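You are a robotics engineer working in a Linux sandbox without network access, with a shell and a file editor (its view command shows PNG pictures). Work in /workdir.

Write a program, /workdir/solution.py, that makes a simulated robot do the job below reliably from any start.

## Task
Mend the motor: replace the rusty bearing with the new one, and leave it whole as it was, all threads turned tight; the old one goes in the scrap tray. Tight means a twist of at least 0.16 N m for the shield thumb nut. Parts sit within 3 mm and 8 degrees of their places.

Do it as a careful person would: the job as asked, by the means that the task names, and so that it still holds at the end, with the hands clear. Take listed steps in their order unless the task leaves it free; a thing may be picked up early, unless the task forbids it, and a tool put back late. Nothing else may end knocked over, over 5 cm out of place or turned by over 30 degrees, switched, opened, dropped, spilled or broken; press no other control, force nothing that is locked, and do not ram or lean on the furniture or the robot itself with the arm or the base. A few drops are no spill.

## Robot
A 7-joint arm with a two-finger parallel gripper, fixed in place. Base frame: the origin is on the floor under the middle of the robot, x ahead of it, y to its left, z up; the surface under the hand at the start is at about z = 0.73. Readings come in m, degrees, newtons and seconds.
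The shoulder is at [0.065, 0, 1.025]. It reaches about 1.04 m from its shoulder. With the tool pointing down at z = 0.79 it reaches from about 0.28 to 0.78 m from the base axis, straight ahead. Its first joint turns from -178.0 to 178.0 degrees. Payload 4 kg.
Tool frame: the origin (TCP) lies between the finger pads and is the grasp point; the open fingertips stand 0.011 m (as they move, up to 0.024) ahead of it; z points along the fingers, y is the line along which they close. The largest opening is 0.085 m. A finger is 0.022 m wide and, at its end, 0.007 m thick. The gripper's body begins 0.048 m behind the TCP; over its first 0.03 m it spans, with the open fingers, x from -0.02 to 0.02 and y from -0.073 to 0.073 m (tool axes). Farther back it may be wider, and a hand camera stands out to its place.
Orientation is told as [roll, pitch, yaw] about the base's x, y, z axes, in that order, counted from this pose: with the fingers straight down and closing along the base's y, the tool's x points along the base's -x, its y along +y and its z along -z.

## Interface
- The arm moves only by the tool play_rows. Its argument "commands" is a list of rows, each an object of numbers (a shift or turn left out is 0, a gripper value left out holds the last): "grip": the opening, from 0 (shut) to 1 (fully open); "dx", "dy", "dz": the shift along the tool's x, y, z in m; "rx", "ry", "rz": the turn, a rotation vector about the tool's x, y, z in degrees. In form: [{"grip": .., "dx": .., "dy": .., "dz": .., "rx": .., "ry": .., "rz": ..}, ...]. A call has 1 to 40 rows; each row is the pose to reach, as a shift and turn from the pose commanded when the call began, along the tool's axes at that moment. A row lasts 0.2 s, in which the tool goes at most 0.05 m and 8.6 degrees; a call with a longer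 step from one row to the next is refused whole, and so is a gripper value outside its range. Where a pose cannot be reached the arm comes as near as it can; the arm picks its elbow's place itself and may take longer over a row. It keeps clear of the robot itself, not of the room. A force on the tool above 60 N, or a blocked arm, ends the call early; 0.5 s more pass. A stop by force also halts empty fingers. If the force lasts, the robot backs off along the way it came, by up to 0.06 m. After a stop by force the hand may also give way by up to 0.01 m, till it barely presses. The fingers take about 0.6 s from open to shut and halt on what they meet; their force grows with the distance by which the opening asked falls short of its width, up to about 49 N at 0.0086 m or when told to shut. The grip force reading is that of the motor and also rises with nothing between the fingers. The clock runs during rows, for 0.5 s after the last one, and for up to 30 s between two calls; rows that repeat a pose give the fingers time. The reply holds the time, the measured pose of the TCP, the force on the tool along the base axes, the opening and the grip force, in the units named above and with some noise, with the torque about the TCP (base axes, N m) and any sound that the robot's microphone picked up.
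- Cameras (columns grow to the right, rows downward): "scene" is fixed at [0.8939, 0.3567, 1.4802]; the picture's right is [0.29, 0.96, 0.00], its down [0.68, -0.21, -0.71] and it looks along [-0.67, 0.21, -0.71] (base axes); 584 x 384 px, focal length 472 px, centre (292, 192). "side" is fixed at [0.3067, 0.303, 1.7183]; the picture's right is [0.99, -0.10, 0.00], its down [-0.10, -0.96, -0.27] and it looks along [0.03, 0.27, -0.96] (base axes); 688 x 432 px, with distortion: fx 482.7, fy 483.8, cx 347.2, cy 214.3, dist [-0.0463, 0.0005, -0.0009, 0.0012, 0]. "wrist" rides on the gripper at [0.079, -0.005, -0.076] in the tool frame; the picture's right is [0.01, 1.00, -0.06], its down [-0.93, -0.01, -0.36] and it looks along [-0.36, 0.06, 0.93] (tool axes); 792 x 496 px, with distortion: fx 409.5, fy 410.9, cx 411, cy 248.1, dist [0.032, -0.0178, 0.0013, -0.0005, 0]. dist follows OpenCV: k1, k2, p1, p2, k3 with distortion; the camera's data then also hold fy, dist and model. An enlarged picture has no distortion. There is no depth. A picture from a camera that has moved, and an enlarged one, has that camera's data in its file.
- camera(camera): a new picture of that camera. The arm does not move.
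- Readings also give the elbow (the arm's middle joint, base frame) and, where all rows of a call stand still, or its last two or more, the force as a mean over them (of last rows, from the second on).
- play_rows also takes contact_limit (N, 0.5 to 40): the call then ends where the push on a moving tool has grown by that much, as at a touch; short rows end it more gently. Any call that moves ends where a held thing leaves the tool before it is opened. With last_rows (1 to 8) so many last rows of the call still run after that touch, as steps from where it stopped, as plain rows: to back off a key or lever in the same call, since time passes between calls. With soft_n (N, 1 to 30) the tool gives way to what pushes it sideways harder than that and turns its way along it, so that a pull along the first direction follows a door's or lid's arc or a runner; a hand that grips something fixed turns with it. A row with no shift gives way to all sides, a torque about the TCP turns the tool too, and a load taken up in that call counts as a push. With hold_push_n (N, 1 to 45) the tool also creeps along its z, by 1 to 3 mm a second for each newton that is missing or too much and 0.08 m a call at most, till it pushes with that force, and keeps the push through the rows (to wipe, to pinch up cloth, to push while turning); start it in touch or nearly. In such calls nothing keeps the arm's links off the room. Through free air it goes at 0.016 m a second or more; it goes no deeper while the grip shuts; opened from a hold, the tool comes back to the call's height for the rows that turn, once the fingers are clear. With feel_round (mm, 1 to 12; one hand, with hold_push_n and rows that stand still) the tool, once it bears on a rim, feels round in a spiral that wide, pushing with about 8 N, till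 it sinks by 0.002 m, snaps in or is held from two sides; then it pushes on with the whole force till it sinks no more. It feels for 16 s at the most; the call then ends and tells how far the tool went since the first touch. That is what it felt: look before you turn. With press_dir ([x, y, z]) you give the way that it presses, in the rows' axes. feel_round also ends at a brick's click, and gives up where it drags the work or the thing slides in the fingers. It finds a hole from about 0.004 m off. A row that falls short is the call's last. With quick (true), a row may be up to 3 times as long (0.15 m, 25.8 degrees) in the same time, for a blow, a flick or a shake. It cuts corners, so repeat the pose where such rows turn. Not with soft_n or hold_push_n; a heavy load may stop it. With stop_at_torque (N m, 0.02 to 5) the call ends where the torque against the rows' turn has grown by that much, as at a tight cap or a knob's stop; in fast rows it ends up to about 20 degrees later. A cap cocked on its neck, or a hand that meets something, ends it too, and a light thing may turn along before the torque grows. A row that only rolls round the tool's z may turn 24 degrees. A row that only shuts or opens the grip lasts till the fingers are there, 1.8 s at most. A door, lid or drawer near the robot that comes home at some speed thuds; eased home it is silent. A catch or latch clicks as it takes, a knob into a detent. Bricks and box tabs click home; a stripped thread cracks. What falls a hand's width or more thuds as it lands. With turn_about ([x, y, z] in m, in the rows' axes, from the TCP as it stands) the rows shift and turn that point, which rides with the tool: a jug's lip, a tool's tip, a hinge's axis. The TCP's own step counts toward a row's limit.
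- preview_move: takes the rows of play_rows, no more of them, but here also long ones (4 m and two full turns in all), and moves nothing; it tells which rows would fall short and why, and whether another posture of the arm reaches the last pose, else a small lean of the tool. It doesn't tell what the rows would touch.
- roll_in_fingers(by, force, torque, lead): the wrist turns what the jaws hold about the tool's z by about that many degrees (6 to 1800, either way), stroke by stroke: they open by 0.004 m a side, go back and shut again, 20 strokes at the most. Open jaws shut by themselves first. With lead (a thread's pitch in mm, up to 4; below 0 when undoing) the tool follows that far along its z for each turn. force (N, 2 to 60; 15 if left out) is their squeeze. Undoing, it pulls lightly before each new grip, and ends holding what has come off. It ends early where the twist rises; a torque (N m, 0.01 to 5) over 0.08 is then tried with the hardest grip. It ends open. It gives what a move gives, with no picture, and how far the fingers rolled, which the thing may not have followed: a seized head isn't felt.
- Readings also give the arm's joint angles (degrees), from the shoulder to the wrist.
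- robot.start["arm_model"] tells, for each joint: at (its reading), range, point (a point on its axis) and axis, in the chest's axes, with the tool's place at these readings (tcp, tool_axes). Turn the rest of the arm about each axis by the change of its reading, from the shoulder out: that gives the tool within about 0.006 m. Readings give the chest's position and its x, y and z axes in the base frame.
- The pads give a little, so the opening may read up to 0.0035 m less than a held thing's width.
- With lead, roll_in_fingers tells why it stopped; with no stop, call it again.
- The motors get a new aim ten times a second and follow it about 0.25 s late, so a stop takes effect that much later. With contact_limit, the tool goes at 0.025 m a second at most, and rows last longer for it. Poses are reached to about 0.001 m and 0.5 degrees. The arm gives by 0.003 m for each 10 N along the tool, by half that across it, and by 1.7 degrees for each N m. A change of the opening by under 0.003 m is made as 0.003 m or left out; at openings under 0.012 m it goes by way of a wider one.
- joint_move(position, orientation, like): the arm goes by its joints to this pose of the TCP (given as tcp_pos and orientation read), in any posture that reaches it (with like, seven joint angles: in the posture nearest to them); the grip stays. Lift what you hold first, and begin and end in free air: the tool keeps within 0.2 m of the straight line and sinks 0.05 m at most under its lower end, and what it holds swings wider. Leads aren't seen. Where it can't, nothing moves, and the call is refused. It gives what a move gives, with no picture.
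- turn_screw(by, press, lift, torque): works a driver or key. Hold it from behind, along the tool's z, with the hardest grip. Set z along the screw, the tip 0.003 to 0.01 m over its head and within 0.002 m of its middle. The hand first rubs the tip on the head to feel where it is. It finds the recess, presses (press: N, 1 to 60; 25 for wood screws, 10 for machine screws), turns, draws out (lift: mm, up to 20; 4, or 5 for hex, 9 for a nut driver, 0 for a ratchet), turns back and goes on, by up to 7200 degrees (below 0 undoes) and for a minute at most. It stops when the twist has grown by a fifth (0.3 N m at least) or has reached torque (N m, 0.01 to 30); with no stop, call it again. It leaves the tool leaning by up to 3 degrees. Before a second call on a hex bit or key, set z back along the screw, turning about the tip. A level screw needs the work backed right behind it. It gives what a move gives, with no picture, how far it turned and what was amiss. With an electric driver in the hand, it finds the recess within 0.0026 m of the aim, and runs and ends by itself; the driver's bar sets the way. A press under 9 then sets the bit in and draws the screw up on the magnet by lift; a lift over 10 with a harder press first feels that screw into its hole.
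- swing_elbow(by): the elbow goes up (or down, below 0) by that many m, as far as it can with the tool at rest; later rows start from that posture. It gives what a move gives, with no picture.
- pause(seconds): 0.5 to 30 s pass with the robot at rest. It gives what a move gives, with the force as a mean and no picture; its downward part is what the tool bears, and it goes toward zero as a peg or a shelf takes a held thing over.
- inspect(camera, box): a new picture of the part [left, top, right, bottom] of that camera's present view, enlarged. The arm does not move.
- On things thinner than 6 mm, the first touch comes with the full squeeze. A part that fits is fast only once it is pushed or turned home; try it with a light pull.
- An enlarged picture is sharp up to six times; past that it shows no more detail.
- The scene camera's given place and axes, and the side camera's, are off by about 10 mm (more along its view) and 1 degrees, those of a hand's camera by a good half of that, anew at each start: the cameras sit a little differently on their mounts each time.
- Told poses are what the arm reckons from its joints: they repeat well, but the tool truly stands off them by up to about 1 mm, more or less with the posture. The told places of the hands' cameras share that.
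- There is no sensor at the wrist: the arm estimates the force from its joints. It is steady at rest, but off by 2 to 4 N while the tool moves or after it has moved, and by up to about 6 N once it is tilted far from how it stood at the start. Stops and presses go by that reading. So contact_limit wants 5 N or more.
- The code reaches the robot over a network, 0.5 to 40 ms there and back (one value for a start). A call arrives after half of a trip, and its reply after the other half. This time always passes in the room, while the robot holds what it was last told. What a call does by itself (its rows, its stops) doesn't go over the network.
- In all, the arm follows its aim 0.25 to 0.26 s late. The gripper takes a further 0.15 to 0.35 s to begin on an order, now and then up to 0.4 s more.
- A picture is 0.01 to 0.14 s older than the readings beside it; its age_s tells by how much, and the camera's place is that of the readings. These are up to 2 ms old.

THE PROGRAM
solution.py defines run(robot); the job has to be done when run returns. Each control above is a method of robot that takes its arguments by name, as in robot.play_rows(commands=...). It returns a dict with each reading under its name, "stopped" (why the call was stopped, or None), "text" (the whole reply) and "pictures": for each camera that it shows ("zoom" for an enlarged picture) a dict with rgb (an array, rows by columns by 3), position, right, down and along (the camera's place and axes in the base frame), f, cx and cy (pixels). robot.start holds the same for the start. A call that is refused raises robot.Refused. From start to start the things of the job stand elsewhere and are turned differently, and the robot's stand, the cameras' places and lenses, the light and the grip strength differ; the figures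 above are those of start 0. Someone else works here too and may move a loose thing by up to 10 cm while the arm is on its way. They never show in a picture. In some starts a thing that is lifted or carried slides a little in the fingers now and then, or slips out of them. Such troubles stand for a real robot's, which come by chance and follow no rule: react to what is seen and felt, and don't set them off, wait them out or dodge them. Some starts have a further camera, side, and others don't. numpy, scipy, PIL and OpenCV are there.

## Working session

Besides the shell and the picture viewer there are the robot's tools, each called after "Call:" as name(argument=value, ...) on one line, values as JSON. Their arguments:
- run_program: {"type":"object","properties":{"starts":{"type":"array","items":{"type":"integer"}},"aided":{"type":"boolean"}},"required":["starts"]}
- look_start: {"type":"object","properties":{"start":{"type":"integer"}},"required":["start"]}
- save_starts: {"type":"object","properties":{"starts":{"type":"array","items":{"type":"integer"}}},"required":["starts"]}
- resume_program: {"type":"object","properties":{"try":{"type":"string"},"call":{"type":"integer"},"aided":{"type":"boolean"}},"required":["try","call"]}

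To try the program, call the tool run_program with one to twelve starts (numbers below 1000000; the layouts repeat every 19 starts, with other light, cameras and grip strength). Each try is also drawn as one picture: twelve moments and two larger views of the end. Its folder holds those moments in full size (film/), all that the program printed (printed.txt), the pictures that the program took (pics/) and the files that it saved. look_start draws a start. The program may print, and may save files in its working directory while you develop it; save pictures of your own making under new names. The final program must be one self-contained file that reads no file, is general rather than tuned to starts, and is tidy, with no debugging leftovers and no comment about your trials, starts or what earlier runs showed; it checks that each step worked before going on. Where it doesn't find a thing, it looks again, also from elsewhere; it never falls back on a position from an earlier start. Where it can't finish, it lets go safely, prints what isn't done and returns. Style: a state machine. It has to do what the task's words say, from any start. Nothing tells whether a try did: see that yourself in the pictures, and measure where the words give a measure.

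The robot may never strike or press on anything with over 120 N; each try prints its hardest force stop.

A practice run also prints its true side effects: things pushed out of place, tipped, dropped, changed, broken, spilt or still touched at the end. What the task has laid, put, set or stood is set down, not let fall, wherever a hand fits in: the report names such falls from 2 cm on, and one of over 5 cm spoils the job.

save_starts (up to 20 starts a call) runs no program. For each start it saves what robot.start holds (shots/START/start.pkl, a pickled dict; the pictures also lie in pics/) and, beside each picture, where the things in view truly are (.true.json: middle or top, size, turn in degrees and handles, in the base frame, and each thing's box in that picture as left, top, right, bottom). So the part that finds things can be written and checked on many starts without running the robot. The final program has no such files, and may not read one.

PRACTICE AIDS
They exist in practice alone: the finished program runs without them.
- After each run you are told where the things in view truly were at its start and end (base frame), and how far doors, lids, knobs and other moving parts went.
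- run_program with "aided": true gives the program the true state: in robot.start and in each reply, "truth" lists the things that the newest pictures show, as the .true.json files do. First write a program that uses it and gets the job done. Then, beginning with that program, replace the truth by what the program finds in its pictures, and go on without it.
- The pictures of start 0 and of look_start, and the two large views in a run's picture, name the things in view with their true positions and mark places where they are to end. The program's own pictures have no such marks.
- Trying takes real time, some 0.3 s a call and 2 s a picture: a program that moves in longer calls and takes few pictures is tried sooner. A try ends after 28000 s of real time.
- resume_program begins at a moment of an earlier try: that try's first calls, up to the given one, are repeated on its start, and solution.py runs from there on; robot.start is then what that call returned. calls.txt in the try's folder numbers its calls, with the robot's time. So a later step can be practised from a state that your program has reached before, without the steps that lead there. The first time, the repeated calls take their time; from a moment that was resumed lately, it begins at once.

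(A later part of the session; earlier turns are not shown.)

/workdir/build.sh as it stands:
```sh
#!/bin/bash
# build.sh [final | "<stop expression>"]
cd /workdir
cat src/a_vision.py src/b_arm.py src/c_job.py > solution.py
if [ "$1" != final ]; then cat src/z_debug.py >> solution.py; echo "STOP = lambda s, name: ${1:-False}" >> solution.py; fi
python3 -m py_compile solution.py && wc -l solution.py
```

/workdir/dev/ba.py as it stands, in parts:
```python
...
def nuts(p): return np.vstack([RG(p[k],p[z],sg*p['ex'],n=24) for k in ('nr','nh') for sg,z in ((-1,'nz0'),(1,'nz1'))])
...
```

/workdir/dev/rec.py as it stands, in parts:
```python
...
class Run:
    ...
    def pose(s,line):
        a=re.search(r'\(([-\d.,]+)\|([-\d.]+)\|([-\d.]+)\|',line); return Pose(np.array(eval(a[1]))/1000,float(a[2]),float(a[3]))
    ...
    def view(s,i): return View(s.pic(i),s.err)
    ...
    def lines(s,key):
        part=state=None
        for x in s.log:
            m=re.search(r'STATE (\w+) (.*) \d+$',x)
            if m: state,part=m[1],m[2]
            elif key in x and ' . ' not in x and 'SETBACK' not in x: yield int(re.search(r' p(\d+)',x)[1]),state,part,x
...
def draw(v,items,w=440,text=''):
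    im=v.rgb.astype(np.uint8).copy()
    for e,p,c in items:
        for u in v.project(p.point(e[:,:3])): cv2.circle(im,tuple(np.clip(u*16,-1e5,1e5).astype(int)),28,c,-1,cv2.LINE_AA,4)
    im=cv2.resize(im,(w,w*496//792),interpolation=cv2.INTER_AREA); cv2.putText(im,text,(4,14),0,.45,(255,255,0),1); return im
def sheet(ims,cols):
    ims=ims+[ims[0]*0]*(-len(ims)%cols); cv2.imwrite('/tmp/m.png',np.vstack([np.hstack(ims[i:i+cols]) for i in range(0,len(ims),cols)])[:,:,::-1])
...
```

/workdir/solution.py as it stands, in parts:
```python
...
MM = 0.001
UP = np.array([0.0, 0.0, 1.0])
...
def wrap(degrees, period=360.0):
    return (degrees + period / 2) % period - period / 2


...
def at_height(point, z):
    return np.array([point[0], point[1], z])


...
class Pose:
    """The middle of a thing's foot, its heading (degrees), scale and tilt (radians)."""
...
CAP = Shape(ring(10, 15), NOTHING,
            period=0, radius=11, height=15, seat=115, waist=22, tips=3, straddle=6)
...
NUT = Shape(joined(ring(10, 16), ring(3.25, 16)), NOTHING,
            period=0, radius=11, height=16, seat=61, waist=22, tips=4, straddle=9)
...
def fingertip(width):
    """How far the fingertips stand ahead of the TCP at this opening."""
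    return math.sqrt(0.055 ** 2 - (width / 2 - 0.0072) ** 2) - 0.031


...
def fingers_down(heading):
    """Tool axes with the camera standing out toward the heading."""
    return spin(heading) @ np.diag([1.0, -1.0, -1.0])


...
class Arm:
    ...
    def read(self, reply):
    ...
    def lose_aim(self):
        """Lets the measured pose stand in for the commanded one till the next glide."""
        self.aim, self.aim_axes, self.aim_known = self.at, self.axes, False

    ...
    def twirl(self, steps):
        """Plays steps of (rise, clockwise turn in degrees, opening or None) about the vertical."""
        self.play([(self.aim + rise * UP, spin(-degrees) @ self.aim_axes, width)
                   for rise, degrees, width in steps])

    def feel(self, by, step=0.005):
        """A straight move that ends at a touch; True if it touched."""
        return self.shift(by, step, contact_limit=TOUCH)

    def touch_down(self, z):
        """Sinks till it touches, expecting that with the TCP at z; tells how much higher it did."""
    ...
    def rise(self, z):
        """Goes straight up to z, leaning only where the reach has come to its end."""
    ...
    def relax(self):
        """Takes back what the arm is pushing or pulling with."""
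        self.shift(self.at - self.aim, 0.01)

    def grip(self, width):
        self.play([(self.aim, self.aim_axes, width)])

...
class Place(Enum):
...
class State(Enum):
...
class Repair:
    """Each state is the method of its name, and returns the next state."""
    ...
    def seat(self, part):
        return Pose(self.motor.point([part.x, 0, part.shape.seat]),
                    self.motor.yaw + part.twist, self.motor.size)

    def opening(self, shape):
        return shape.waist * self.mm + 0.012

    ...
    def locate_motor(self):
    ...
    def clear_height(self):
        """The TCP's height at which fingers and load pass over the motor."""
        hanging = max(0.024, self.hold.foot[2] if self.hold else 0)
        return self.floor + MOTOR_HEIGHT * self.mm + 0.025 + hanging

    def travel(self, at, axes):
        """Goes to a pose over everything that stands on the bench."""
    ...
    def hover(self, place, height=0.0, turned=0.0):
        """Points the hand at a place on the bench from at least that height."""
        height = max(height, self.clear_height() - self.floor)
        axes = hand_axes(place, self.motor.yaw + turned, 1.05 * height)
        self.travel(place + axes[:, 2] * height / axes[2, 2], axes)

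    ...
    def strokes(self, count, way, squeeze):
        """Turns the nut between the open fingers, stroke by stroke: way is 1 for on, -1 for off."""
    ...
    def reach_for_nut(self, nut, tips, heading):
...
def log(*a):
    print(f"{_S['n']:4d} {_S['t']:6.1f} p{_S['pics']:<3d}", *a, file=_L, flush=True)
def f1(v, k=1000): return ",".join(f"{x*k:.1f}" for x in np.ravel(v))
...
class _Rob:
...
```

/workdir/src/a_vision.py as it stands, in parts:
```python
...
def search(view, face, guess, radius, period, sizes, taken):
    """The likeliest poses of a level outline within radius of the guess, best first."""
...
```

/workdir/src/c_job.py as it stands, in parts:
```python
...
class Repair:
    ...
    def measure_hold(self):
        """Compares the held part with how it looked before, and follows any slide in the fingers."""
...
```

```bash
cd /workdir && ./build.sh && cat >> solution.py <<'EOF'
def run(robot):
    J = Repair(_Rob(robot)); arm = J.arm; R = J.robot
    st = State.FIND_MOTOR
    J.tray = Pose(np.array([2., 2, 0]))
    while J.fan.place is not Place.BENCH: st = getattr(J, st.name.lower())()
    def tr(name, near):
        R.camera(camera="wrist")
        return min((t for t in _S["truth"] if t["name"] == name), key=lambda t: np.linalg.norm(np.array(t["centre"]) - near), default=None)
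    nut = J.part = J.nuts[1]
    arm.grip(J.opening(NUT)); J.locate_motor()
    def yaw():
        y = tr("shield thumb nut", J.seat(nut).at)["yaw"]; m = [t["yaw"] for t in _S["truth"] if t["name"] == "motor end shield"][0]
        return f"{wrap(m - y):.0f}/m{m:.0f}"
    try:
        for short in (2, 3):
            J.reach_for_nut(nut, 71, J.motor.yaw); y0 = yaw()
            arm.grip(0); arm.twirl([(0, -20 * i, None) for i in (1, 2, 3)]); arm.grip(J.opening(NUT)); y1 = yaw()
            arm.grip(NUT.waist * J.mm - short * MM); g = R.pause(seconds=.5)["grip_force"]; arm.grip(J.opening(NUT))
            J.strokes(1, 1, NUT.waist * J.mm - short * MM); y2 = yaw()
            J.strokes(1, 1, NUT.waist * J.mm - short * MM)
            log("EXP strength", arm.strength, "short", short, "grip", g, y0, y1, y2, yaw())
        J.reach_for_nut(nut, 69, J.motor.yaw)
        arm.grip(0); arm.twirl([(0, -20 * i, None) for i in (1, 2, 3)]); arm.grip(J.opening(NUT)); out = [yaw()]
        for tq, by in ((0.16, 90), (0.22, 15), (0.28, 15), (0.34, 15), (0.42, 15)):
            rep = R.r.roll_in_fingers(by=by, force=10, torque=tq, lead=1); arm.read(rep); arm.lose_aim()
            out.append(f"{tq}:{yaw()}{'T' if rep['stopped'] else '-'}{rep.get('fingers rolled')}")
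        log("EXP roll", *out)
    except Setback as e: log("EXP", e)
    arm.rise(J.clear_height())
    part = J.part = J.cap; c = part.pose.at
    for i in range(10):
        short, tips = ((22, 3), (3, 3), (22, 1), (3, 1), (5, 3))[i % 5]
        try:
            J.hold = None; arm.grip(J.opening(CAP)); J.hover(at_height(c, J.floor), 0.2)
            t = tr("shaft cap", c); c = np.array(t["centre"])
            if 20 < t["tilt"] < 160 or c[2] > J.floor + .015: log("EXP lies", t); break
            at = at_height(c, J.floor + tips * MM + fingertip(0.022)); ax = fingers_down(J.motor.yaw)
            J.travel(at + 0.03 * UP, ax); arm.feel(-0.03 * UP); arm.grip(max(0, CAP.waist * J.mm - short * MM))
            def rel():
                t = tr("shaft cap", arm.at); return f1(((np.array(t["centre"]) - arm.at) @ arm.axes)[::2]) + f"/{t['tilt']}"
            out = [rel()]
            arm.rise(J.clear_height()); out.append(rel())
            J.hover(J.motor.at); out.append(rel())
            J.travel(at + 0.03 * UP, ax); out.append(rel())
            arm.touch_down(at[2]); arm.grip(J.opening(CAP)); arm.rise(J.floor + 0.1)
            log("EXP cap", short, tips, *out)
        except Setback as e: log("EXP cap", short, tips, *out, str(e)[:50]); c = arm.at; arm.relax()
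    pickle.dump(_REC, open("rec.pkl", "wb"))
EOF
```

```text
1306 solution.py
```

Call:
run_program(starts=[44,6,46,50,58], aided=true)

```text
start 44: the program ran to its end; ended at 437 s after 357 calls; force stops 0; side effects: none; picture: runs/020_start44/film.png
truly, at the start (base frame, m): new bearing middle [0.525, 0.51, 0.748], turned 4.0 degrees; motor end shield middle [0.361, 0.596, 0.81], turned 4.0 degrees; motor fan middle [0.36, 0.603, 0.837], turned 4.0 degrees; shield thumb nut middle [0.3, 0.591, 0.813], turned 4.0 degrees; shield thumb nut middle [0.422, 0.601, 0.814], turned -16.0 degrees; shaft cap middle [0.361, 0.596, 0.867], turned 4.0 degrees; motor scrap top [0.657, 0.526, 0.748], turned -69.0 degrees; fan motor middle [0.361, 0.596, 0.806], turned 4.0 degrees; motor job board middle [0.362, 0.586, 0.737], turned 4.0 degrees
truly, at the end (base frame, m): new bearing middle [0.525, 0.51, 0.748], turned 4.0 degrees; motor end shield middle [0.362, 0.597, 0.81], turned 5.0 degrees; motor fan middle [0.192, 0.483, 0.766], turned 4.0 degrees; shield thumb nut middle [0.301, 0.592, 0.813], turned 5.0 degrees; shield thumb nut middle [0.422, 0.601, 0.813], turned -16.0 degrees; shaft cap middle [0.376, 0.465, 0.751], turned 13.0 degrees; rusty bearing middle [0.362, 0.597, 0.809], turned 5.0 degrees; motor scrap top [0.657, 0.526, 0.748], turned -69.0 degrees; fan motor middle [0.362, 0.597, 0.806], turned 5.0 degrees; motor job board middle [0.362, 0.586, 0.737], turned 4.0 degrees; scrap tray middle [0.657, 0.526, 0.755], turned -69.0 degrees; motor leaflet middle [0.268, 0.883, 0.864], turned 12.0 degrees

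start 6: the program ran to its end; ended at 431 s after 358 calls; force stops 0; side effects: none; picture: runs/020_start6/film.png
truly, at the start (base frame, m): new bearing middle [0.525, 0.51, 0.748], turned 4.0 degrees; motor end shield middle [0.361, 0.596, 0.81], turned 4.0 degrees; motor fan middle [0.36, 0.603, 0.837], turned 4.0 degrees; shield thumb nut middle [0.422, 0.601, 0.814], turned -16.0 degrees; shaft cap middle [0.361, 0.596, 0.867], turned 4.0 degrees; motor scrap top [0.657, 0.526, 0.748], turned -69.0 degrees
truly, at the end (base frame, m): new bearing middle [0.525, 0.51, 0.748], turned 4.0 degrees; motor end shield middle [0.362, 0.596, 0.81], turned 5.0 degrees; motor fan middle [0.192, 0.484, 0.766], turned 5.0 degrees; shield thumb nut middle [0.301, 0.592, 0.813], turned 5.0 degrees; shield thumb nut middle [0.423, 0.601, 0.813], turned -29.0 degrees; shaft cap middle [0.473, 0.481, 0.751], turned 4.0 degrees; rusty bearing middle [0.362, 0.596, 0.809], turned 5.0 degrees; motor scrap top [0.657, 0.526, 0.748], turned -69.0 degrees; fan motor middle [0.362, 0.596, 0.806], turned 5.0 degrees; motor job board middle [0.362, 0.586, 0.737], turned 4.0 degrees; scrap tray middle [0.657, 0.526, 0.755], turned -69.0 degrees; motor leaflet middle [0.268, 0.883, 0.864], turned 12.0 degrees

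start 46: the program ran to its end; ended at 420 s after 358 calls; force stops 0; side effects: none; picture: runs/020_start46/film.png
truly, at the start (base frame, m): new bearing middle [0.431, 0.47, 0.748], turned 13.0 degrees; motor end shield middle [0.264, 0.528, 0.806], turned 13.0 degrees; motor fan middle [0.263, 0.534, 0.831], turned 13.0 degrees; shield thumb nut middle [0.32, 0.541, 0.809], turned 13.0 degrees; shaft cap middle [0.264, 0.528, 0.86], turned 13.0 degrees; motor scrap top [0.545, 0.497, 0.747], turned 13.0 degrees; scrap tray middle [0.545, 0.497, 0.754], turned 13.0 degrees; fan motor middle [0.264, 0.528, 0.802], turned 13.0 degrees; motor job board middle [0.267, 0.519, 0.738], turned 13.0 degrees
truly, at the end (base frame, m): new bearing middle [0.431, 0.47, 0.748], turned 13.0 degrees; motor end shield middle [0.266, 0.529, 0.806], turned 13.0 degrees; motor fan middle [0.115, 0.398, 0.764], turned 13.0 degrees; shield thumb nut middle [0.211, 0.515, 0.809], turned 13.0 degrees; shield thumb nut middle [0.322, 0.542, 0.809], turned -20.0 degrees; shaft cap middle [0.377, 0.529, 0.751], turned 13.0 degrees; rusty bearing middle [0.266, 0.529, 0.805], turned 13.0 degrees; motor scrap top [0.545, 0.497, 0.747], turned 13.0 degrees; fan motor middle [0.266, 0.529, 0.802], turned 13.0 degrees; motor job board middle [0.267, 0.519, 0.738], turned 13.0 degrees; scrap tray middle [0.545, 0.497, 0.754], turned 13.0 degrees; motor leaflet middle [0.136, 0.803, 0.865], turned 6.0 degrees

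start 50: the program ran to its end; ended at 430 s after 356 calls; force stops 0; side effects: none; picture: runs/020_start50/film.png
truly, at the start (base frame, m): new bearing middle [0.428, 0.496, 0.751], turned 7.0 degrees; motor end shield middle [0.258, 0.576, 0.813], turned 7.0 degrees; motor fan middle [0.257, 0.582, 0.839], turned 7.0 degrees; shield thumb nut middle [0.319, 0.583, 0.817], turned 59.0 degrees; shaft cap middle [0.258, 0.576, 0.87], turned 7.0 degrees; motor scrap top [0.562, 0.509, 0.75], turned -161.0 degrees; scrap tray middle [0.562, 0.509, 0.756], turned -161.0 degrees; fan motor middle [0.258, 0.576, 0.809], turned 7.0 degrees
truly, at the end (base frame, m): new bearing middle [0.428, 0.496, 0.751], turned 7.0 degrees; motor end shield middle [0.26, 0.574, 0.813], turned 2.0 degrees; motor fan middle [0.098, 0.454, 0.768], turned 4.0 degrees; shield thumb nut middle [0.199, 0.571, 0.817], turned -179.0 degrees; shield thumb nut middle [0.32, 0.576, 0.816], turned -38.0 degrees; shaft cap middle [0.372, 0.461, 0.754], turned 3.0 degrees; rusty bearing middle [0.26, 0.574, 0.812], turned 2.0 degrees; motor scrap top [0.562, 0.509, 0.75], turned -161.0 degrees; fan motor middle [0.26, 0.574, 0.809], turned 2.0 degrees; motor job board middle [0.259, 0.566, 0.74], turned 7.0 degrees; scrap tray middle [0.562, 0.509, 0.756], turned -161.0 degrees

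start 58: the program ran to its end; ended at 444 s after 363 calls; force stops 0; side effects: none; picture: runs/020_start58/film.png
truly, at the start (base frame, m): new bearing middle [0.235, 0.486, 0.745], turned 57.0 degrees; motor end shield middle [0.084, 0.636, 0.819], turned 15.0 degrees; motor fan middle [0.082, 0.643, 0.846], turned 15.0 degrees; shield thumb nut middle [0.143, 0.652, 0.822], turned 15.0 degrees; shaft cap middle [0.084, 0.636, 0.876], turned 15.0 degrees; motor scrap top [0.368, 0.616, 0.755], turned 15.0 degrees; fan motor middle [0.084, 0.636, 0.815], turned 15.0 degrees; motor job board middle [0.086, 0.627, 0.746], turned 15.0 degrees; scrap tray middle [0.368, 0.616, 0.762], turned 15.0 degrees
truly, at the end (base frame, m): new bearing middle [0.235, 0.486, 0.745], turned 57.0 degrees; motor end shield middle [0.085, 0.635, 0.819], turned 12.0 degrees; motor fan middle [-0.07, 0.503, 0.774], turned 12.0 degrees; shield thumb nut middle [0.025, 0.622, 0.824], turned -41.0 degrees; shield thumb nut middle [0.145, 0.648, 0.822], turned -17.0 degrees; shaft cap middle [0.268, 0.544, 0.759], turned 14.0 degrees; rusty bearing middle [0.085, 0.635, 0.818], turned 12.0 degrees; motor scrap top [0.368, 0.616, 0.755], turned 15.0 degrees; scrap tray middle [0.368, 0.616, 0.762], turned 15.0 degrees; fan motor middle [0.085, 0.635, 0.815], turned 12.0 degrees; motor job board middle [0.086, 0.627, 0.746], turned 15.0 degrees; motor leaflet middle [0.111, 0.932, 0.873], turned 21.0 degrees
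```

```bash
cd /workdir && for s in 44 6 46 50 58; do echo $s; grep -E 'EXP' runs/020_start$s/log.txt | cut -c22-200; done
```

```text
44
strength 33.4 short 2 grip 18.6 20/m4 -40/m5 80/m5 -160/m5
strength 33.4 short 3 grip 18.6 -160/m5 140/m5 -100/m5 15/m5
roll -46/m4 0.16:9/m4T42.0 0.22:16/m5T1.0 0.28:18/m5T1.0 0.34:24/m5T1.0 0.42:21/m5T1.0
cap 22 3 -0.0,18.9/0 -0.4,19.2/0 0.1,18.8/0 -0.6,24.7/1
cap 3 3 -0.4,18.7/0 0.1,19.2/0 -0.2,18.3/0 -0.2,18.7/0
cap 22 1 -96.1,16.9/0 -96.1,173.5/0 2.5,174.6/0 -96.2,47.3/0
cap 3 1 0.3,17.0/0 0.1,16.4/0 0.4,17.6/0 0.8,17.6/0
cap 5 3 -0.2,19.5/0 -0.2,19.8/0 -0.1,19.7/0 -0.7,19.3/0
cap 22 3 0.2,18.8/0 0.2,19.5/0 0.6,18.8/0 -0.1,18.7/0
cap 3 3 0.1,19.3/0 -0.6,19.2/0 -0.3,19.1/0 -0.5,19.4/0
cap 22 1 0.6,16.7/0 -0.1,17.0/0 -0.0,16.8/0 -0.1,16.7/0
cap 3 1 -0.3,16.7/0 0.4,16.8/0 0.3,16.6/0 0.4,17.1/0
cap 5 3 -0.2,18.6/0 0.6,19.2/0 -0.2,18.5/0 -0.2,18.8/0
6
strength 43.2 short 2 grip 20.9 20/m5 -40/m5 79/m5 -161/m5
strength 43.2 short 3 grip 20.0 -161/m5 138/m5 -102/m5 13/m5
roll -47/m5 0.16:9/m5T42.0 0.22:14/m5T1.0 0.28:18/m5T1.0 0.34:22/m5-15.0 0.42:34/m5-15.0
cap 22 3 0.2,18.5/0 0.3,18.0/0 0.5,18.0/0 0.1,18.5/0
cap 3 3 0.9,18.8/0 0.2,18.1/0 0.7,18.1/0 0.4,17.9/0
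cap 22 1 -0.1,16.9/0 -0.6,16.8/0 -0.2,17.4/0 -0.7,16.7/0
cap 3 1 -0.4,17.3/0 0.1,17.6/0 0.4,17.5/0 -0.4,15.7/0
cap 5 3 -0.0,18.4/0 -0.8,18.3/0 0.2,18.6/0 -0.3,18.6/0
cap 22 3 -0.1,18.7/0 0.5,18.9/0 -0.0,18.0/0 0.7,18.4/0
cap 3 3 0.4,18.7/0 0.3,19.1/0 0.3,18.3/0 0.7,19.1/0
cap 22 1 0.1,16.7/0 0.2,16.6/0 0.9,16.9/0 0.0,16.5/0
cap 3 1 0.1,16.7/0 -0.4,14.9/0 -0.7,14.9/0 0.1,15.4/0
cap 5 3 0.0,18.8/0 0.5,18.8/0 0.5,18.7/0 0.7,16.4/0
46
strength 72.4 short 2 grip 13.2 0/m13 -60/m13 14/m13 16/m13
strength 72.4 short 3 grip 19.1 16/m13 -44/m13 18/m13 18/m13
roll -42/m13 0.16:9/m13T41.0 0.22:13/m13T1.0 0.28:27/m13-15.0 0.34:30/m13T1.0 0.42:33/m13T1.0
cap 22 3 -0.1,19.5/0 0.1,20.0/0 0.7,20.0/0 -0.1,19.5/0
cap 3 3 12.9,18.9/0 13.2,165.3/0 106.8,164.7/0 12.9,49.4/0
cap 22 1 0.1,17.1/0 0.6,17.4/0 0.4,17.9/0 0.6,17.7/0
cap 3 1 0.3,17.0/0 0.8,17.7/0 0.9,17.8/0 0.2,17.2/0
cap 5 3 -0.3,19.5/0 0.3,20.2/0 0.6,19.5/0 0.5,19.7/0
cap 22 3 -0.1,19.3/0 -1.0,19.9/0 -0.3,19.2/0 -0.7,19.8/0
cap 3 3 0.6,19.8/0 0.2,20.5/0 -0.3,20.2/0 0.1,19.8/0
cap 22 1 0.3,17.8/0 0.3,18.5/0 -0.5,18.1/0 -0.1,18.1/0
cap 3 1 -0.0,17.0/0 -0.0,17.2/0 0.1,17.9/0 -0.3,18.0/0
cap 5 3 0.2,19.0/0 0.3,19.2/0 -0.2,19.3/0 -0.1,19.1/0
50
strength 76.6 short 2 grip 20.0 -52/m3 -112/m3 9/m3 129/m3
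strength 76.6 short 3 grip 12.8 129/m3 69/m3 -170/m3 -49/m3
roll -109/m3 0.16:-19/m3-90.0 0.22:-4/m3-15.0 0.28:11/m3-15.0 0.34:25/m3T1.0 0.42:40/m2T1.0
cap 22 3 0.3,18.9/0 0.7,19.0/0 0.4,19.2/0 0.6,19.2/0
cap 3 3 0.4,19.3/0 -0.0,19.3/0 -0.5,19.9/0 0.7,19.8/0
cap 22 1 0.5,16.8/0 0.1,17.5/0 0.0,17.0/0 0.7,17.1/0
cap 3 1 -0.2,16.8/0 -0.2,17.0/0 0.3,16.7/0 0.2,17.2/0
cap 5 3 0.0,19.3/0 -0.0,20.0/0 0.0,14.2/5 -0.0,14.0/5
cap 22 3 -0.8,19.0/0 0.0,18.9/0 -0.4,19.3/0 0.0,16.5/0
cap 3 3 -0.7,18.9/0 -0.4,19.4/0 -0.8,19.3/0 -0.6,18.7/0
cap 22 1 0.5,16.1/0 0.6,16.7/0 1.1,16.5/0 0.9,16.2/0
cap 3 1 0.3,17.0/0 -0.1,17.0/0 0.2,17.4/0 -0.0,17.0/0
cap 5 3 0.3,17.6/0 0.9,18.4/0 1.1,17.9/0 0.1,18.3/0
58
strength 45.6 short 2 grip 16.4 0/m12 -60/m12 15/m12 16/m12
strength 45.6 short 3 grip 16.9 16/m12 -44/m12 18/m12 18/m12
roll -42/m12 0.16:14/m12T41.0 0.22:22/m12-15.0 0.28:19/m12T1.0 0.34:28/m12T1.0 0.42:29/m12T1.0
cap 22 3 -0.1,19.7/0 0.1,18.9/0 -0.3,19.1/0 0.1,19.8/0
cap 3 3 0.3,18.7/1 1.0,19.1/1 0.1,19.0/0 0.6,19.0/0
cap 22 1 47.5,17.5/0 47.2,174.5/0 159.7,174.7/0 47.5,47.0/0
cap 3 1 0.0,17.5/0 0.0,17.6/0 0.7,17.4/0 0.2,17.5/0
cap 5 3 -0.1,19.2/1 0.3,19.3/1 -0.3,18.9/1 -0.4,18.1/1
cap 22 3 -0.3,18.8/1 -0.5,18.3/1 -0.2,16.3/0 -0.2,15.4/0
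cap 3 3 0.2,18.9/1 -0.3,18.8/1 -0.6,18.5/1 -0.0,19.2/0
cap 22 1 1.1,17.8/0 0.2,17.6/0 0.8,17.8/0 0.3,18.0/0
cap 3 1 0.3,17.2/1 0.0,17.5/1 0.4,16.7/1 0.5,17.3/1
cap 5 3 0.3,19.1/0 1.0,19.5/0 0.2,19.2/0 0.6,19.1/0
```

```bash
cd /workdir
cat > /tmp/c.py <<'EOF'
import glob,re,sys
for f in sorted(glob.glob('/workdir/runs/01[79]_start*/log.txt')):
    t=open(f).read()
    m=re.search(r'STATE take_off cap.*?measure_hold(.*?)STATE park',t,re.S)
    if not m: continue
    o=[]
    for l in m[1].split('\n'):
        a=re.search(r'play_ 8 ([-\d.]+),([-\d.]+),([\d.]+) .* F [-\d.]+,[-\d.]+,([-\d.]+) w [\d.]+ ([\d.]+)',l)
        if a: o.append(f"{float(a[3])-800:.0f}:{-float(a[4]):.0f}{'P' if 'pop' in l else ''}"); r=((float(a[1])-60)**2+float(a[2])**2)**.5; g=a[5]
    print(f.split('/')[3],int(r),g,*o)
EOF
python3 /tmp/c.py; grep -B3 -A1 'left the too' runs/019_start{42,46,50}/log.txt | grep -v -E 'pause|SETBACK' | cut -c24-175
```

```text
017_start1 636 39.2 97:14 100:14 100:16 111:1P
017_start2 610 40.8 92:1P 102:0
017_start29 558 93.0 98:-2P
017_start3 551 72.7 107:-0P
017_start6 668 43.0 95:-0P 104:-1
017_start9 651 50.8 100:-2P
019_start40 610 51.9 85:16 93:2P 101:2
019_start41 549 70.7 104:1P 112:2
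019_start42 495 90.2 90:15 100:1P 108:3
019_start44 668 32.5 94:-1P 102:-1
019_start45 576 74.5 95:0P 103:0
019_start46 566 72.0 88:-0P 97:0
019_start47 649 80.7 87:15 87:14 87:16 87:15 87:14 105:-0 87:16 97:-1P 105:0
019_start48 556 92.4 94:-0P 102:1
019_start49 603 97.0 98:-0P 106:0
019_start50 608 76.1 89:13 100:-0P
019_start58 636 45.1 96:12 96:15 109:-2P
t- 567 1026.3 p116     . play_ 2 302.9,433.6,902.6 o -0.7,0.2,176.5 F 1.1,-1.5,24.5 w 1.2 4.9 j3 2   
t- 568 1027.2 p116     . play_ 2 302.9,433.6,902.5 o -0.8,0.3,176.5 F 1.2,-3.3,29.6 w 1.2 5.4 j3 2   
t- 569 1028.2 p116     . play_ 2 303.0,433.6,902.5 o -0.9,0.3,176.5 F -0.7,-4.5,36.7 w 1.2 5.1 j3 2   
t: 570 1029.9 p116     . play_ 3 303.2,433.6,903.0 o 0.1,0.0,176.5 F 3.2,0.4,-1.4 w 4.9 0.0 j3 2 stopped in row 3: the held thing left the too  
t- 570 1029.9 p116 STATE recover cap 1754

t- 713 1031.4 p127 STATE park second nut 1770
t- 714 1033.6 p127     . play_ 8 368.8,590.4,919.2 o 0.2,0.0,-80.4 F 0.2,-0.5,-0.4 w 20.7 72.2 j3 -10   
t- 715 1034.3 p127     . joint 0 369.0,591.6,920.7 o 0.2,0.0,-80.3 F 0.0,-1.2,0.1 w 20.7 72.5 j3 -10   
t: 716 1035.3 p127     . play_ 3 369.6,591.2,862.1 o 0.3,0.0,-80.3 F 0.8,-0.4,1.1 w 0.0 53.4 j3 -10 stopped in row 3: the held thing left the too thud 
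t- 716 1035.3 p127 STATE recover second nut 1775

t- 349  602.9 p76      . play_ 2 258.7,575.0,840.9 o -0.2,0.3,-177.0 F -3.7,-6.9,24.0 w 20.5 3.9 j3 -8   
t- 350  603.8 p76      . play_ 2 258.7,574.9,840.8 o -0.4,0.3,-177.0 F -3.9,-7.5,29.5 w 20.5 4.3 j3 -8   
t- 351  605.2 p76      . play_ 2 258.6,574.8,840.8 o -0.6,0.5,-177.0 F -3.9,-8.5,33.6 w 18.9 8.3 j3 -8   
t: 352  606.8 p76      . play_ 3 258.7,575.2,841.1 o 0.2,0.1,-177.0 F -1.2,0.4,0.9 w 20.7 0.0 j3 -8 stopped in row 3: the held thing left the too  
t- 352  606.8 p76  STATE recover new bearing 1041

t- 595 1082.8 p123     . joint 0 258.2,574.9,910.6 o 0.0,-0.1,-177.2 F 0.6,-0.7,-1.3 w 7.1 0.0 j3 -2   
t- 596 1084.9 p123     . play_ 12 258.2,575.0,902.3 o -0.2,0.0,-177.2 F 0.1,0.4,-0.2 w 0.0 48.5 j3 -2 stopped in row 8: the force on the tool chang  
t- 596 1084.9 p123   touch_top 0.68
t: 597 1086.3 p123     . play_ 2 258.5,575.3,902.6 o -0.2,0.1,-177.2 F 1.5,0.4,0.5 w 6.0 0.1 j3 -2 stopped in row 2: the held thing left the too  
t- 597 1086.3 p123 STATE recover cap 1858
```

```bash
cd /workdir && for f in runs/019_start*/log.txt; do echo -n "$(grep -o -E ' (snap|pop|click|thud|crack)[a-z]*' $f | tr -d '\n'); "; done; cd dev; python3 - <<'EOF'
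from rec import *
r=Run('019_start44')
L=[(p,part) for p,s,part,x in r.lines('  locate ')]; print(L[:7])
n=[p for p,part in L if 'nut' in part][0]
m=[p for p,s,part,x in r.lines('locate_motor') if 'nut' in part][0]
r2=Run('019_start46'); print([x for x in r2.log if 'fetch second' in x][3])
sheet([draw(r.view(i),[],500,str(i)) for i in (129,131,133,n,n+2)]+[draw(r2.view(128),[],500,'46')],3)
print([ (t['name'],t['centre'],t['tilt'],t['size']) for n,k,rep in r2.R[717:730] if n=='camera' for t in rep['truth'] if 'nut' in t['name']])
EOF
```

```text
 pop snap;  pop snap;  pop snap; ;  pop thud thud;  pop snap;  pop thud;  pop snap;  pop;  pop snap;  pop;  pop; [(71, 'new bearing'), (82, 'shield'), (92, 'shield'), (97, 'first nut'), (108, 'second nut'), (121, 'fan'), (126, 'cap')]
 719 1038.3 p127 STATE fetch second nut 1778
[('shield thumb nut', [0.213, 0.512, 0.809], 0, [0.021, 0.021, 0.015]), ('shield thumb nut', [0.422, 0.505, 0.754], 90, [0.021, 0.021, 0.015]), ('shield thumb nut', [0.213, 0.512, 0.809], 0, [0.021, 0.021, 0.015]), ('shield thumb nut', [0.422, 0.505, 0.754], 90, [0.021, 0.021, 0.015])]
```

View /tmp/m.png

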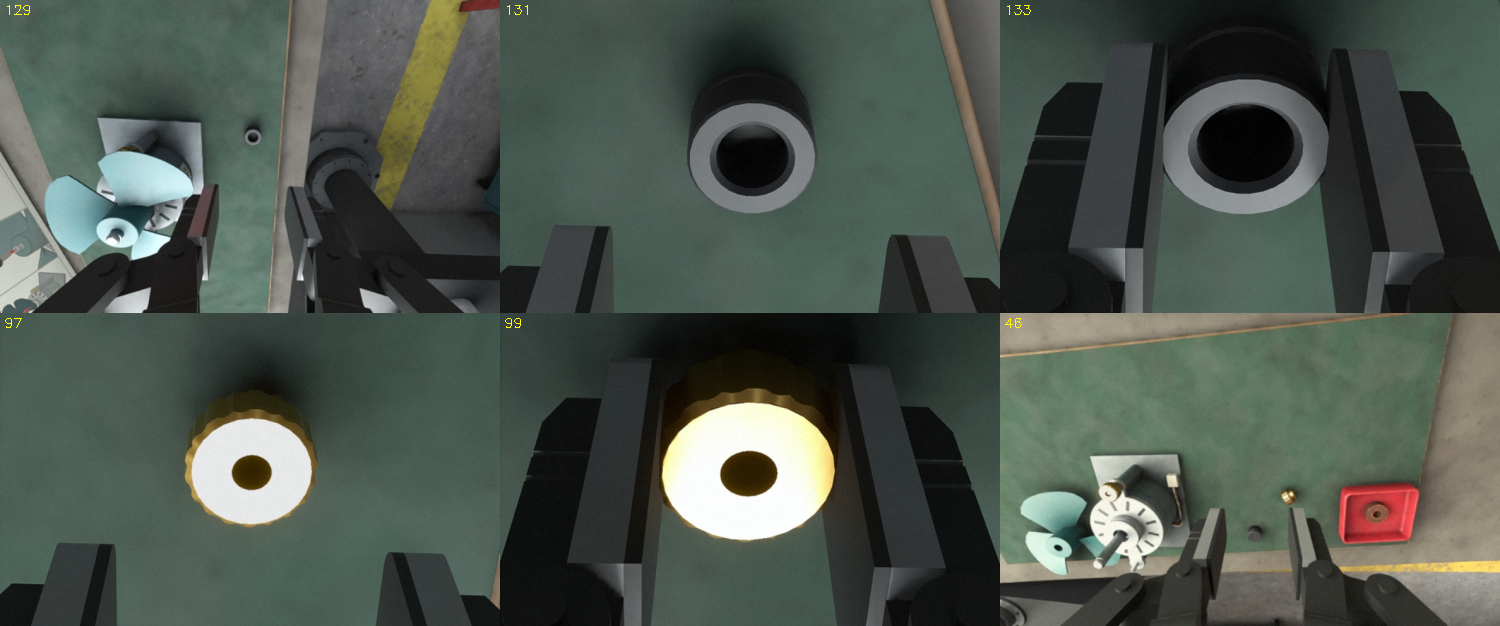

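```bash
cd /workdir; wc -l src/*; cat build.sh; cat src/b_arm.py
```

```text
  361 src/a_vision.py
  176 src/b_arm.py
  710 src/c_job.py
   58 src/z_debug.py
 1305 total
#!/bin/bash
# build.sh [final | "<stop expression>"]
cd /workdir
cat src/a_vision.py src/b_arm.py src/c_job.py > solution.py
if [ "$1" != final ]; then cat src/z_debug.py >> solution.py; echo "STOP = lambda s, name: ${1:-False}" >> solution.py; fi
python3 -m py_compile solution.py && wc -l solution.py


# ---------------------------------------------------------------- the arm

SHOULDER = np.array([0.06, 0.0, 1.025])
WRIST_REACH, HAND_LENGTH = 0.728, 0.31
ZERO_ORIENTATION = np.diag([-1.0, 1.0, -1.0])
FULL_OPENING = 0.085
TOUCH = 7.0  # N


class Setback(Exception):
    """A step did not work out."""


def azimuth(point):
    return math.degrees(math.atan2(point[1] - SHOULDER[1], point[0] - SHOULDER[0]))


def fingertip(width):
    """How far the fingertips stand ahead of the TCP at this opening."""
    return math.sqrt(0.055 ** 2 - (width / 2 - 0.0072) ** 2) - 0.031


def in_reach(at, direction=-UP):
    return np.linalg.norm(at - HAND_LENGTH * direction - SHOULDER, axis=-1) < WRIST_REACH


def heading_of(axes):
    return math.degrees(math.atan2(axes[1, 0], axes[0, 0]))


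def fingers_down(heading):
    """Tool axes with the camera standing out toward the heading."""
    return spin(heading) @ np.diag([1.0, -1.0, -1.0])


def hand_axes(at, heading, standoff=0.0, least_lean=0):
    """Tool axes that point down at a place, leaning outward as far as the arm's reach demands."""
    hinge = spin(azimuth(at)) @ [0, -1, 0]
    for lean in np.radians(range(least_lean, 45)):
        axes = turn(hinge * lean) @ fingers_down(heading)
        if in_reach(at - standoff * axes[:, 2], axes[:, 2]):
            return axes
    raise Setback("the place is out of reach")


class Arm:
    """The robot's moves in base axes. It keeps the pose last commanded, from which rows count."""

    def __init__(self, robot):
        self.robot = robot
        self.camera_error, self.strength = np.zeros(6), 0.0
        self.read(robot.start)
        self.lose_aim()

    def read(self, reply):
        self.at = np.array(reply["tcp_pos"])
        orientation = Rotation.from_euler("xyz", reply["orientation"], degrees=True)
        self.axes = orientation.as_matrix() @ ZERO_ORIENTATION
        self.force = np.array(reply["contact_force"])
        self.width = reply["gripper_width"]
        self.strength = max(self.strength, reply["grip_force"])
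        self.joints = reply["joint angles"]
        return reply["stopped"] or ""

    def lose_aim(self):
        """Lets the measured pose stand in for the commanded one till the next glide."""
        self.aim, self.aim_axes, self.aim_known = self.at, self.axes, False

    def play(self, steps, **options):
        """Plays steps of (position, axes, opening or None); True if a touch ended them."""
        rows = []
        for at, axes, width in steps:
            rotation = Rotation.from_matrix(self.aim_axes.T @ axes).as_rotvec(degrees=True)
            values = np.r_[(at - self.aim) @ self.aim_axes, rotation].round(6)
            rows.append(dict(zip(("dx", "dy", "dz", "rx", "ry", "rz"), values.tolist())))
            if width is not None:
                rows[-1]["grip"] = float(min(width / FULL_OPENING, 1))
        reply = self.robot.play_rows(commands=rows, **options)
        stopped = self.read(reply)
        if "as much as was asked" in stopped:
            way = at - self.aim
            self.aim = self.aim + way * ((self.at - self.aim) @ way) / (way @ way)
            self.aim_known = False
            return True
        if stopped or "out of reach" in reply["text"]:
            self.lose_aim()
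            raise Setback(stopped or "the move left the arm's reach")
        self.aim, self.aim_axes = at, axes
        return False

    def glide(self, at, axes):
        """A straight move through free air, rolling the way that the last joint allows."""
        start, ends = self.aim, (self.aim_axes, axes)
        first, last = map(heading_of, ends)
        roll = wrap(last - azimuth(at)) - wrap(first - azimuth(start)) + wrap(azimuth(at) - azimuth(start))
        lean, final_lean = (Rotation.from_matrix(a @ fingers_down(heading_of(a)).T).as_rotvec() for a in ends)
        degrees = abs(roll) + np.degrees(np.linalg.norm(final_lean - lean))
        count = math.ceil(max(np.linalg.norm(at - start) / 0.035, degrees / 8, 1))
        steps = [(start + f * (at - start),
                  turn(lean + f * (final_lean - lean)) @ fingers_down(first + f * roll), None)
                 for f in np.arange(1, count + 1) / count]
        size = math.ceil(count / math.ceil(max(abs(roll) / 100, count / 40)))
        for begin in range(0, count, size):
            self.play(steps[begin:begin + size])
            self.settle()

    def settle(self):
        """Raises an elbow that has swung aside, and makes the commanded pose exactly known."""
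        if abs(self.joints[2]) > 30:
            self.read(self.robot.swing_elbow(by=0.3))
            self.aim_known = False
        if not self.aim_known:
            angles = Rotation.from_matrix(self.aim_axes @ ZERO_ORIENTATION).as_euler("xyz", degrees=True)
            with suppress(self.robot.Refused):
                self.read(self.robot.joint_move(position=self.aim.tolist(),
                                                orientation=angles.tolist(), like=self.joints))
                self.aim_known = True

    def shift(self, by, step=0.03, **options):
        count = int(np.clip(math.ceil(np.linalg.norm(by) / step), 1, 40))
        return self.play([(self.aim + by * i / count, self.aim_axes, None)
                          for i in range(1, count + 1)], **options)

    def twirl(self, steps):
        """Plays steps of (rise, clockwise turn in degrees, opening or None) about the vertical."""
        self.play([(self.aim + rise * UP, spin(-degrees) @ self.aim_axes, width)
                   for rise, degrees, width in steps])

    def feel(self, by, step=0.005):
        """A straight move that ends at a touch; True if it touched."""
        return self.shift(by, step, contact_limit=TOUCH)

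    def touch_down(self, z):
        """Sinks till it touches, expecting that with the TCP at z; tells how much higher it did."""
        drop = self.aim[2] - z - 6 * MM
        if drop > 6 * MM:
            self.feel(-drop * UP)
        if not self.feel((z - 14 * MM - self.aim[2]) * UP, 2 * MM):
            return -math.inf
        return self.at[2] - z

    def rise(self, z):
        """Goes straight up to z, leaning only where the reach has come to its end."""
        level = z
        while level > self.aim[2] and not in_reach(at_height(self.aim, level), self.aim_axes[:, 2]):
            level -= 5 * MM
        if level > self.aim[2] + MM:
            self.shift((level - self.aim[2]) * UP)
        if z > self.aim[2] + MM:
            top = at_height(self.aim, z)
            self.glide(top, hand_axes(top, heading_of(self.aim_axes)))

    def relax(self):
        """Takes back what the arm is pushing or pulling with."""
        self.shift(self.at - self.aim, 0.01)

    def grip(self, width):
        self.play([(self.aim, self.aim_axes, width)])

    def view(self):
        """The wrist camera's picture, once the arm has come to rest."""
        self.read(self.robot.pause(seconds=0.5))
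        return View(self.robot.camera(camera="wrist")["pictures"]["wrist"], self.camera_error)

    def close_up(self, view, edges, pose):
        """An enlarged picture of the part of the wrist camera's view that holds the outline."""
        pixels = view.project(pose.point(edges[:, :3]))
        low, high = pixels.min(0), pixels.max(0)
        extent = view.size * np.clip(((high - low + 40) / view.size).max(), 0.25, 1)
        if extent[0] > 0.75 * view.size[0]:
            return view
        corner = np.clip((low + high - extent) / 2, 0, view.size - extent)
        box = np.r_[corner, corner + extent].astype(int).tolist()
        return View(self.robot.inspect(camera="wrist", box=box)["pictures"]["zoom"], self.camera_error)
```

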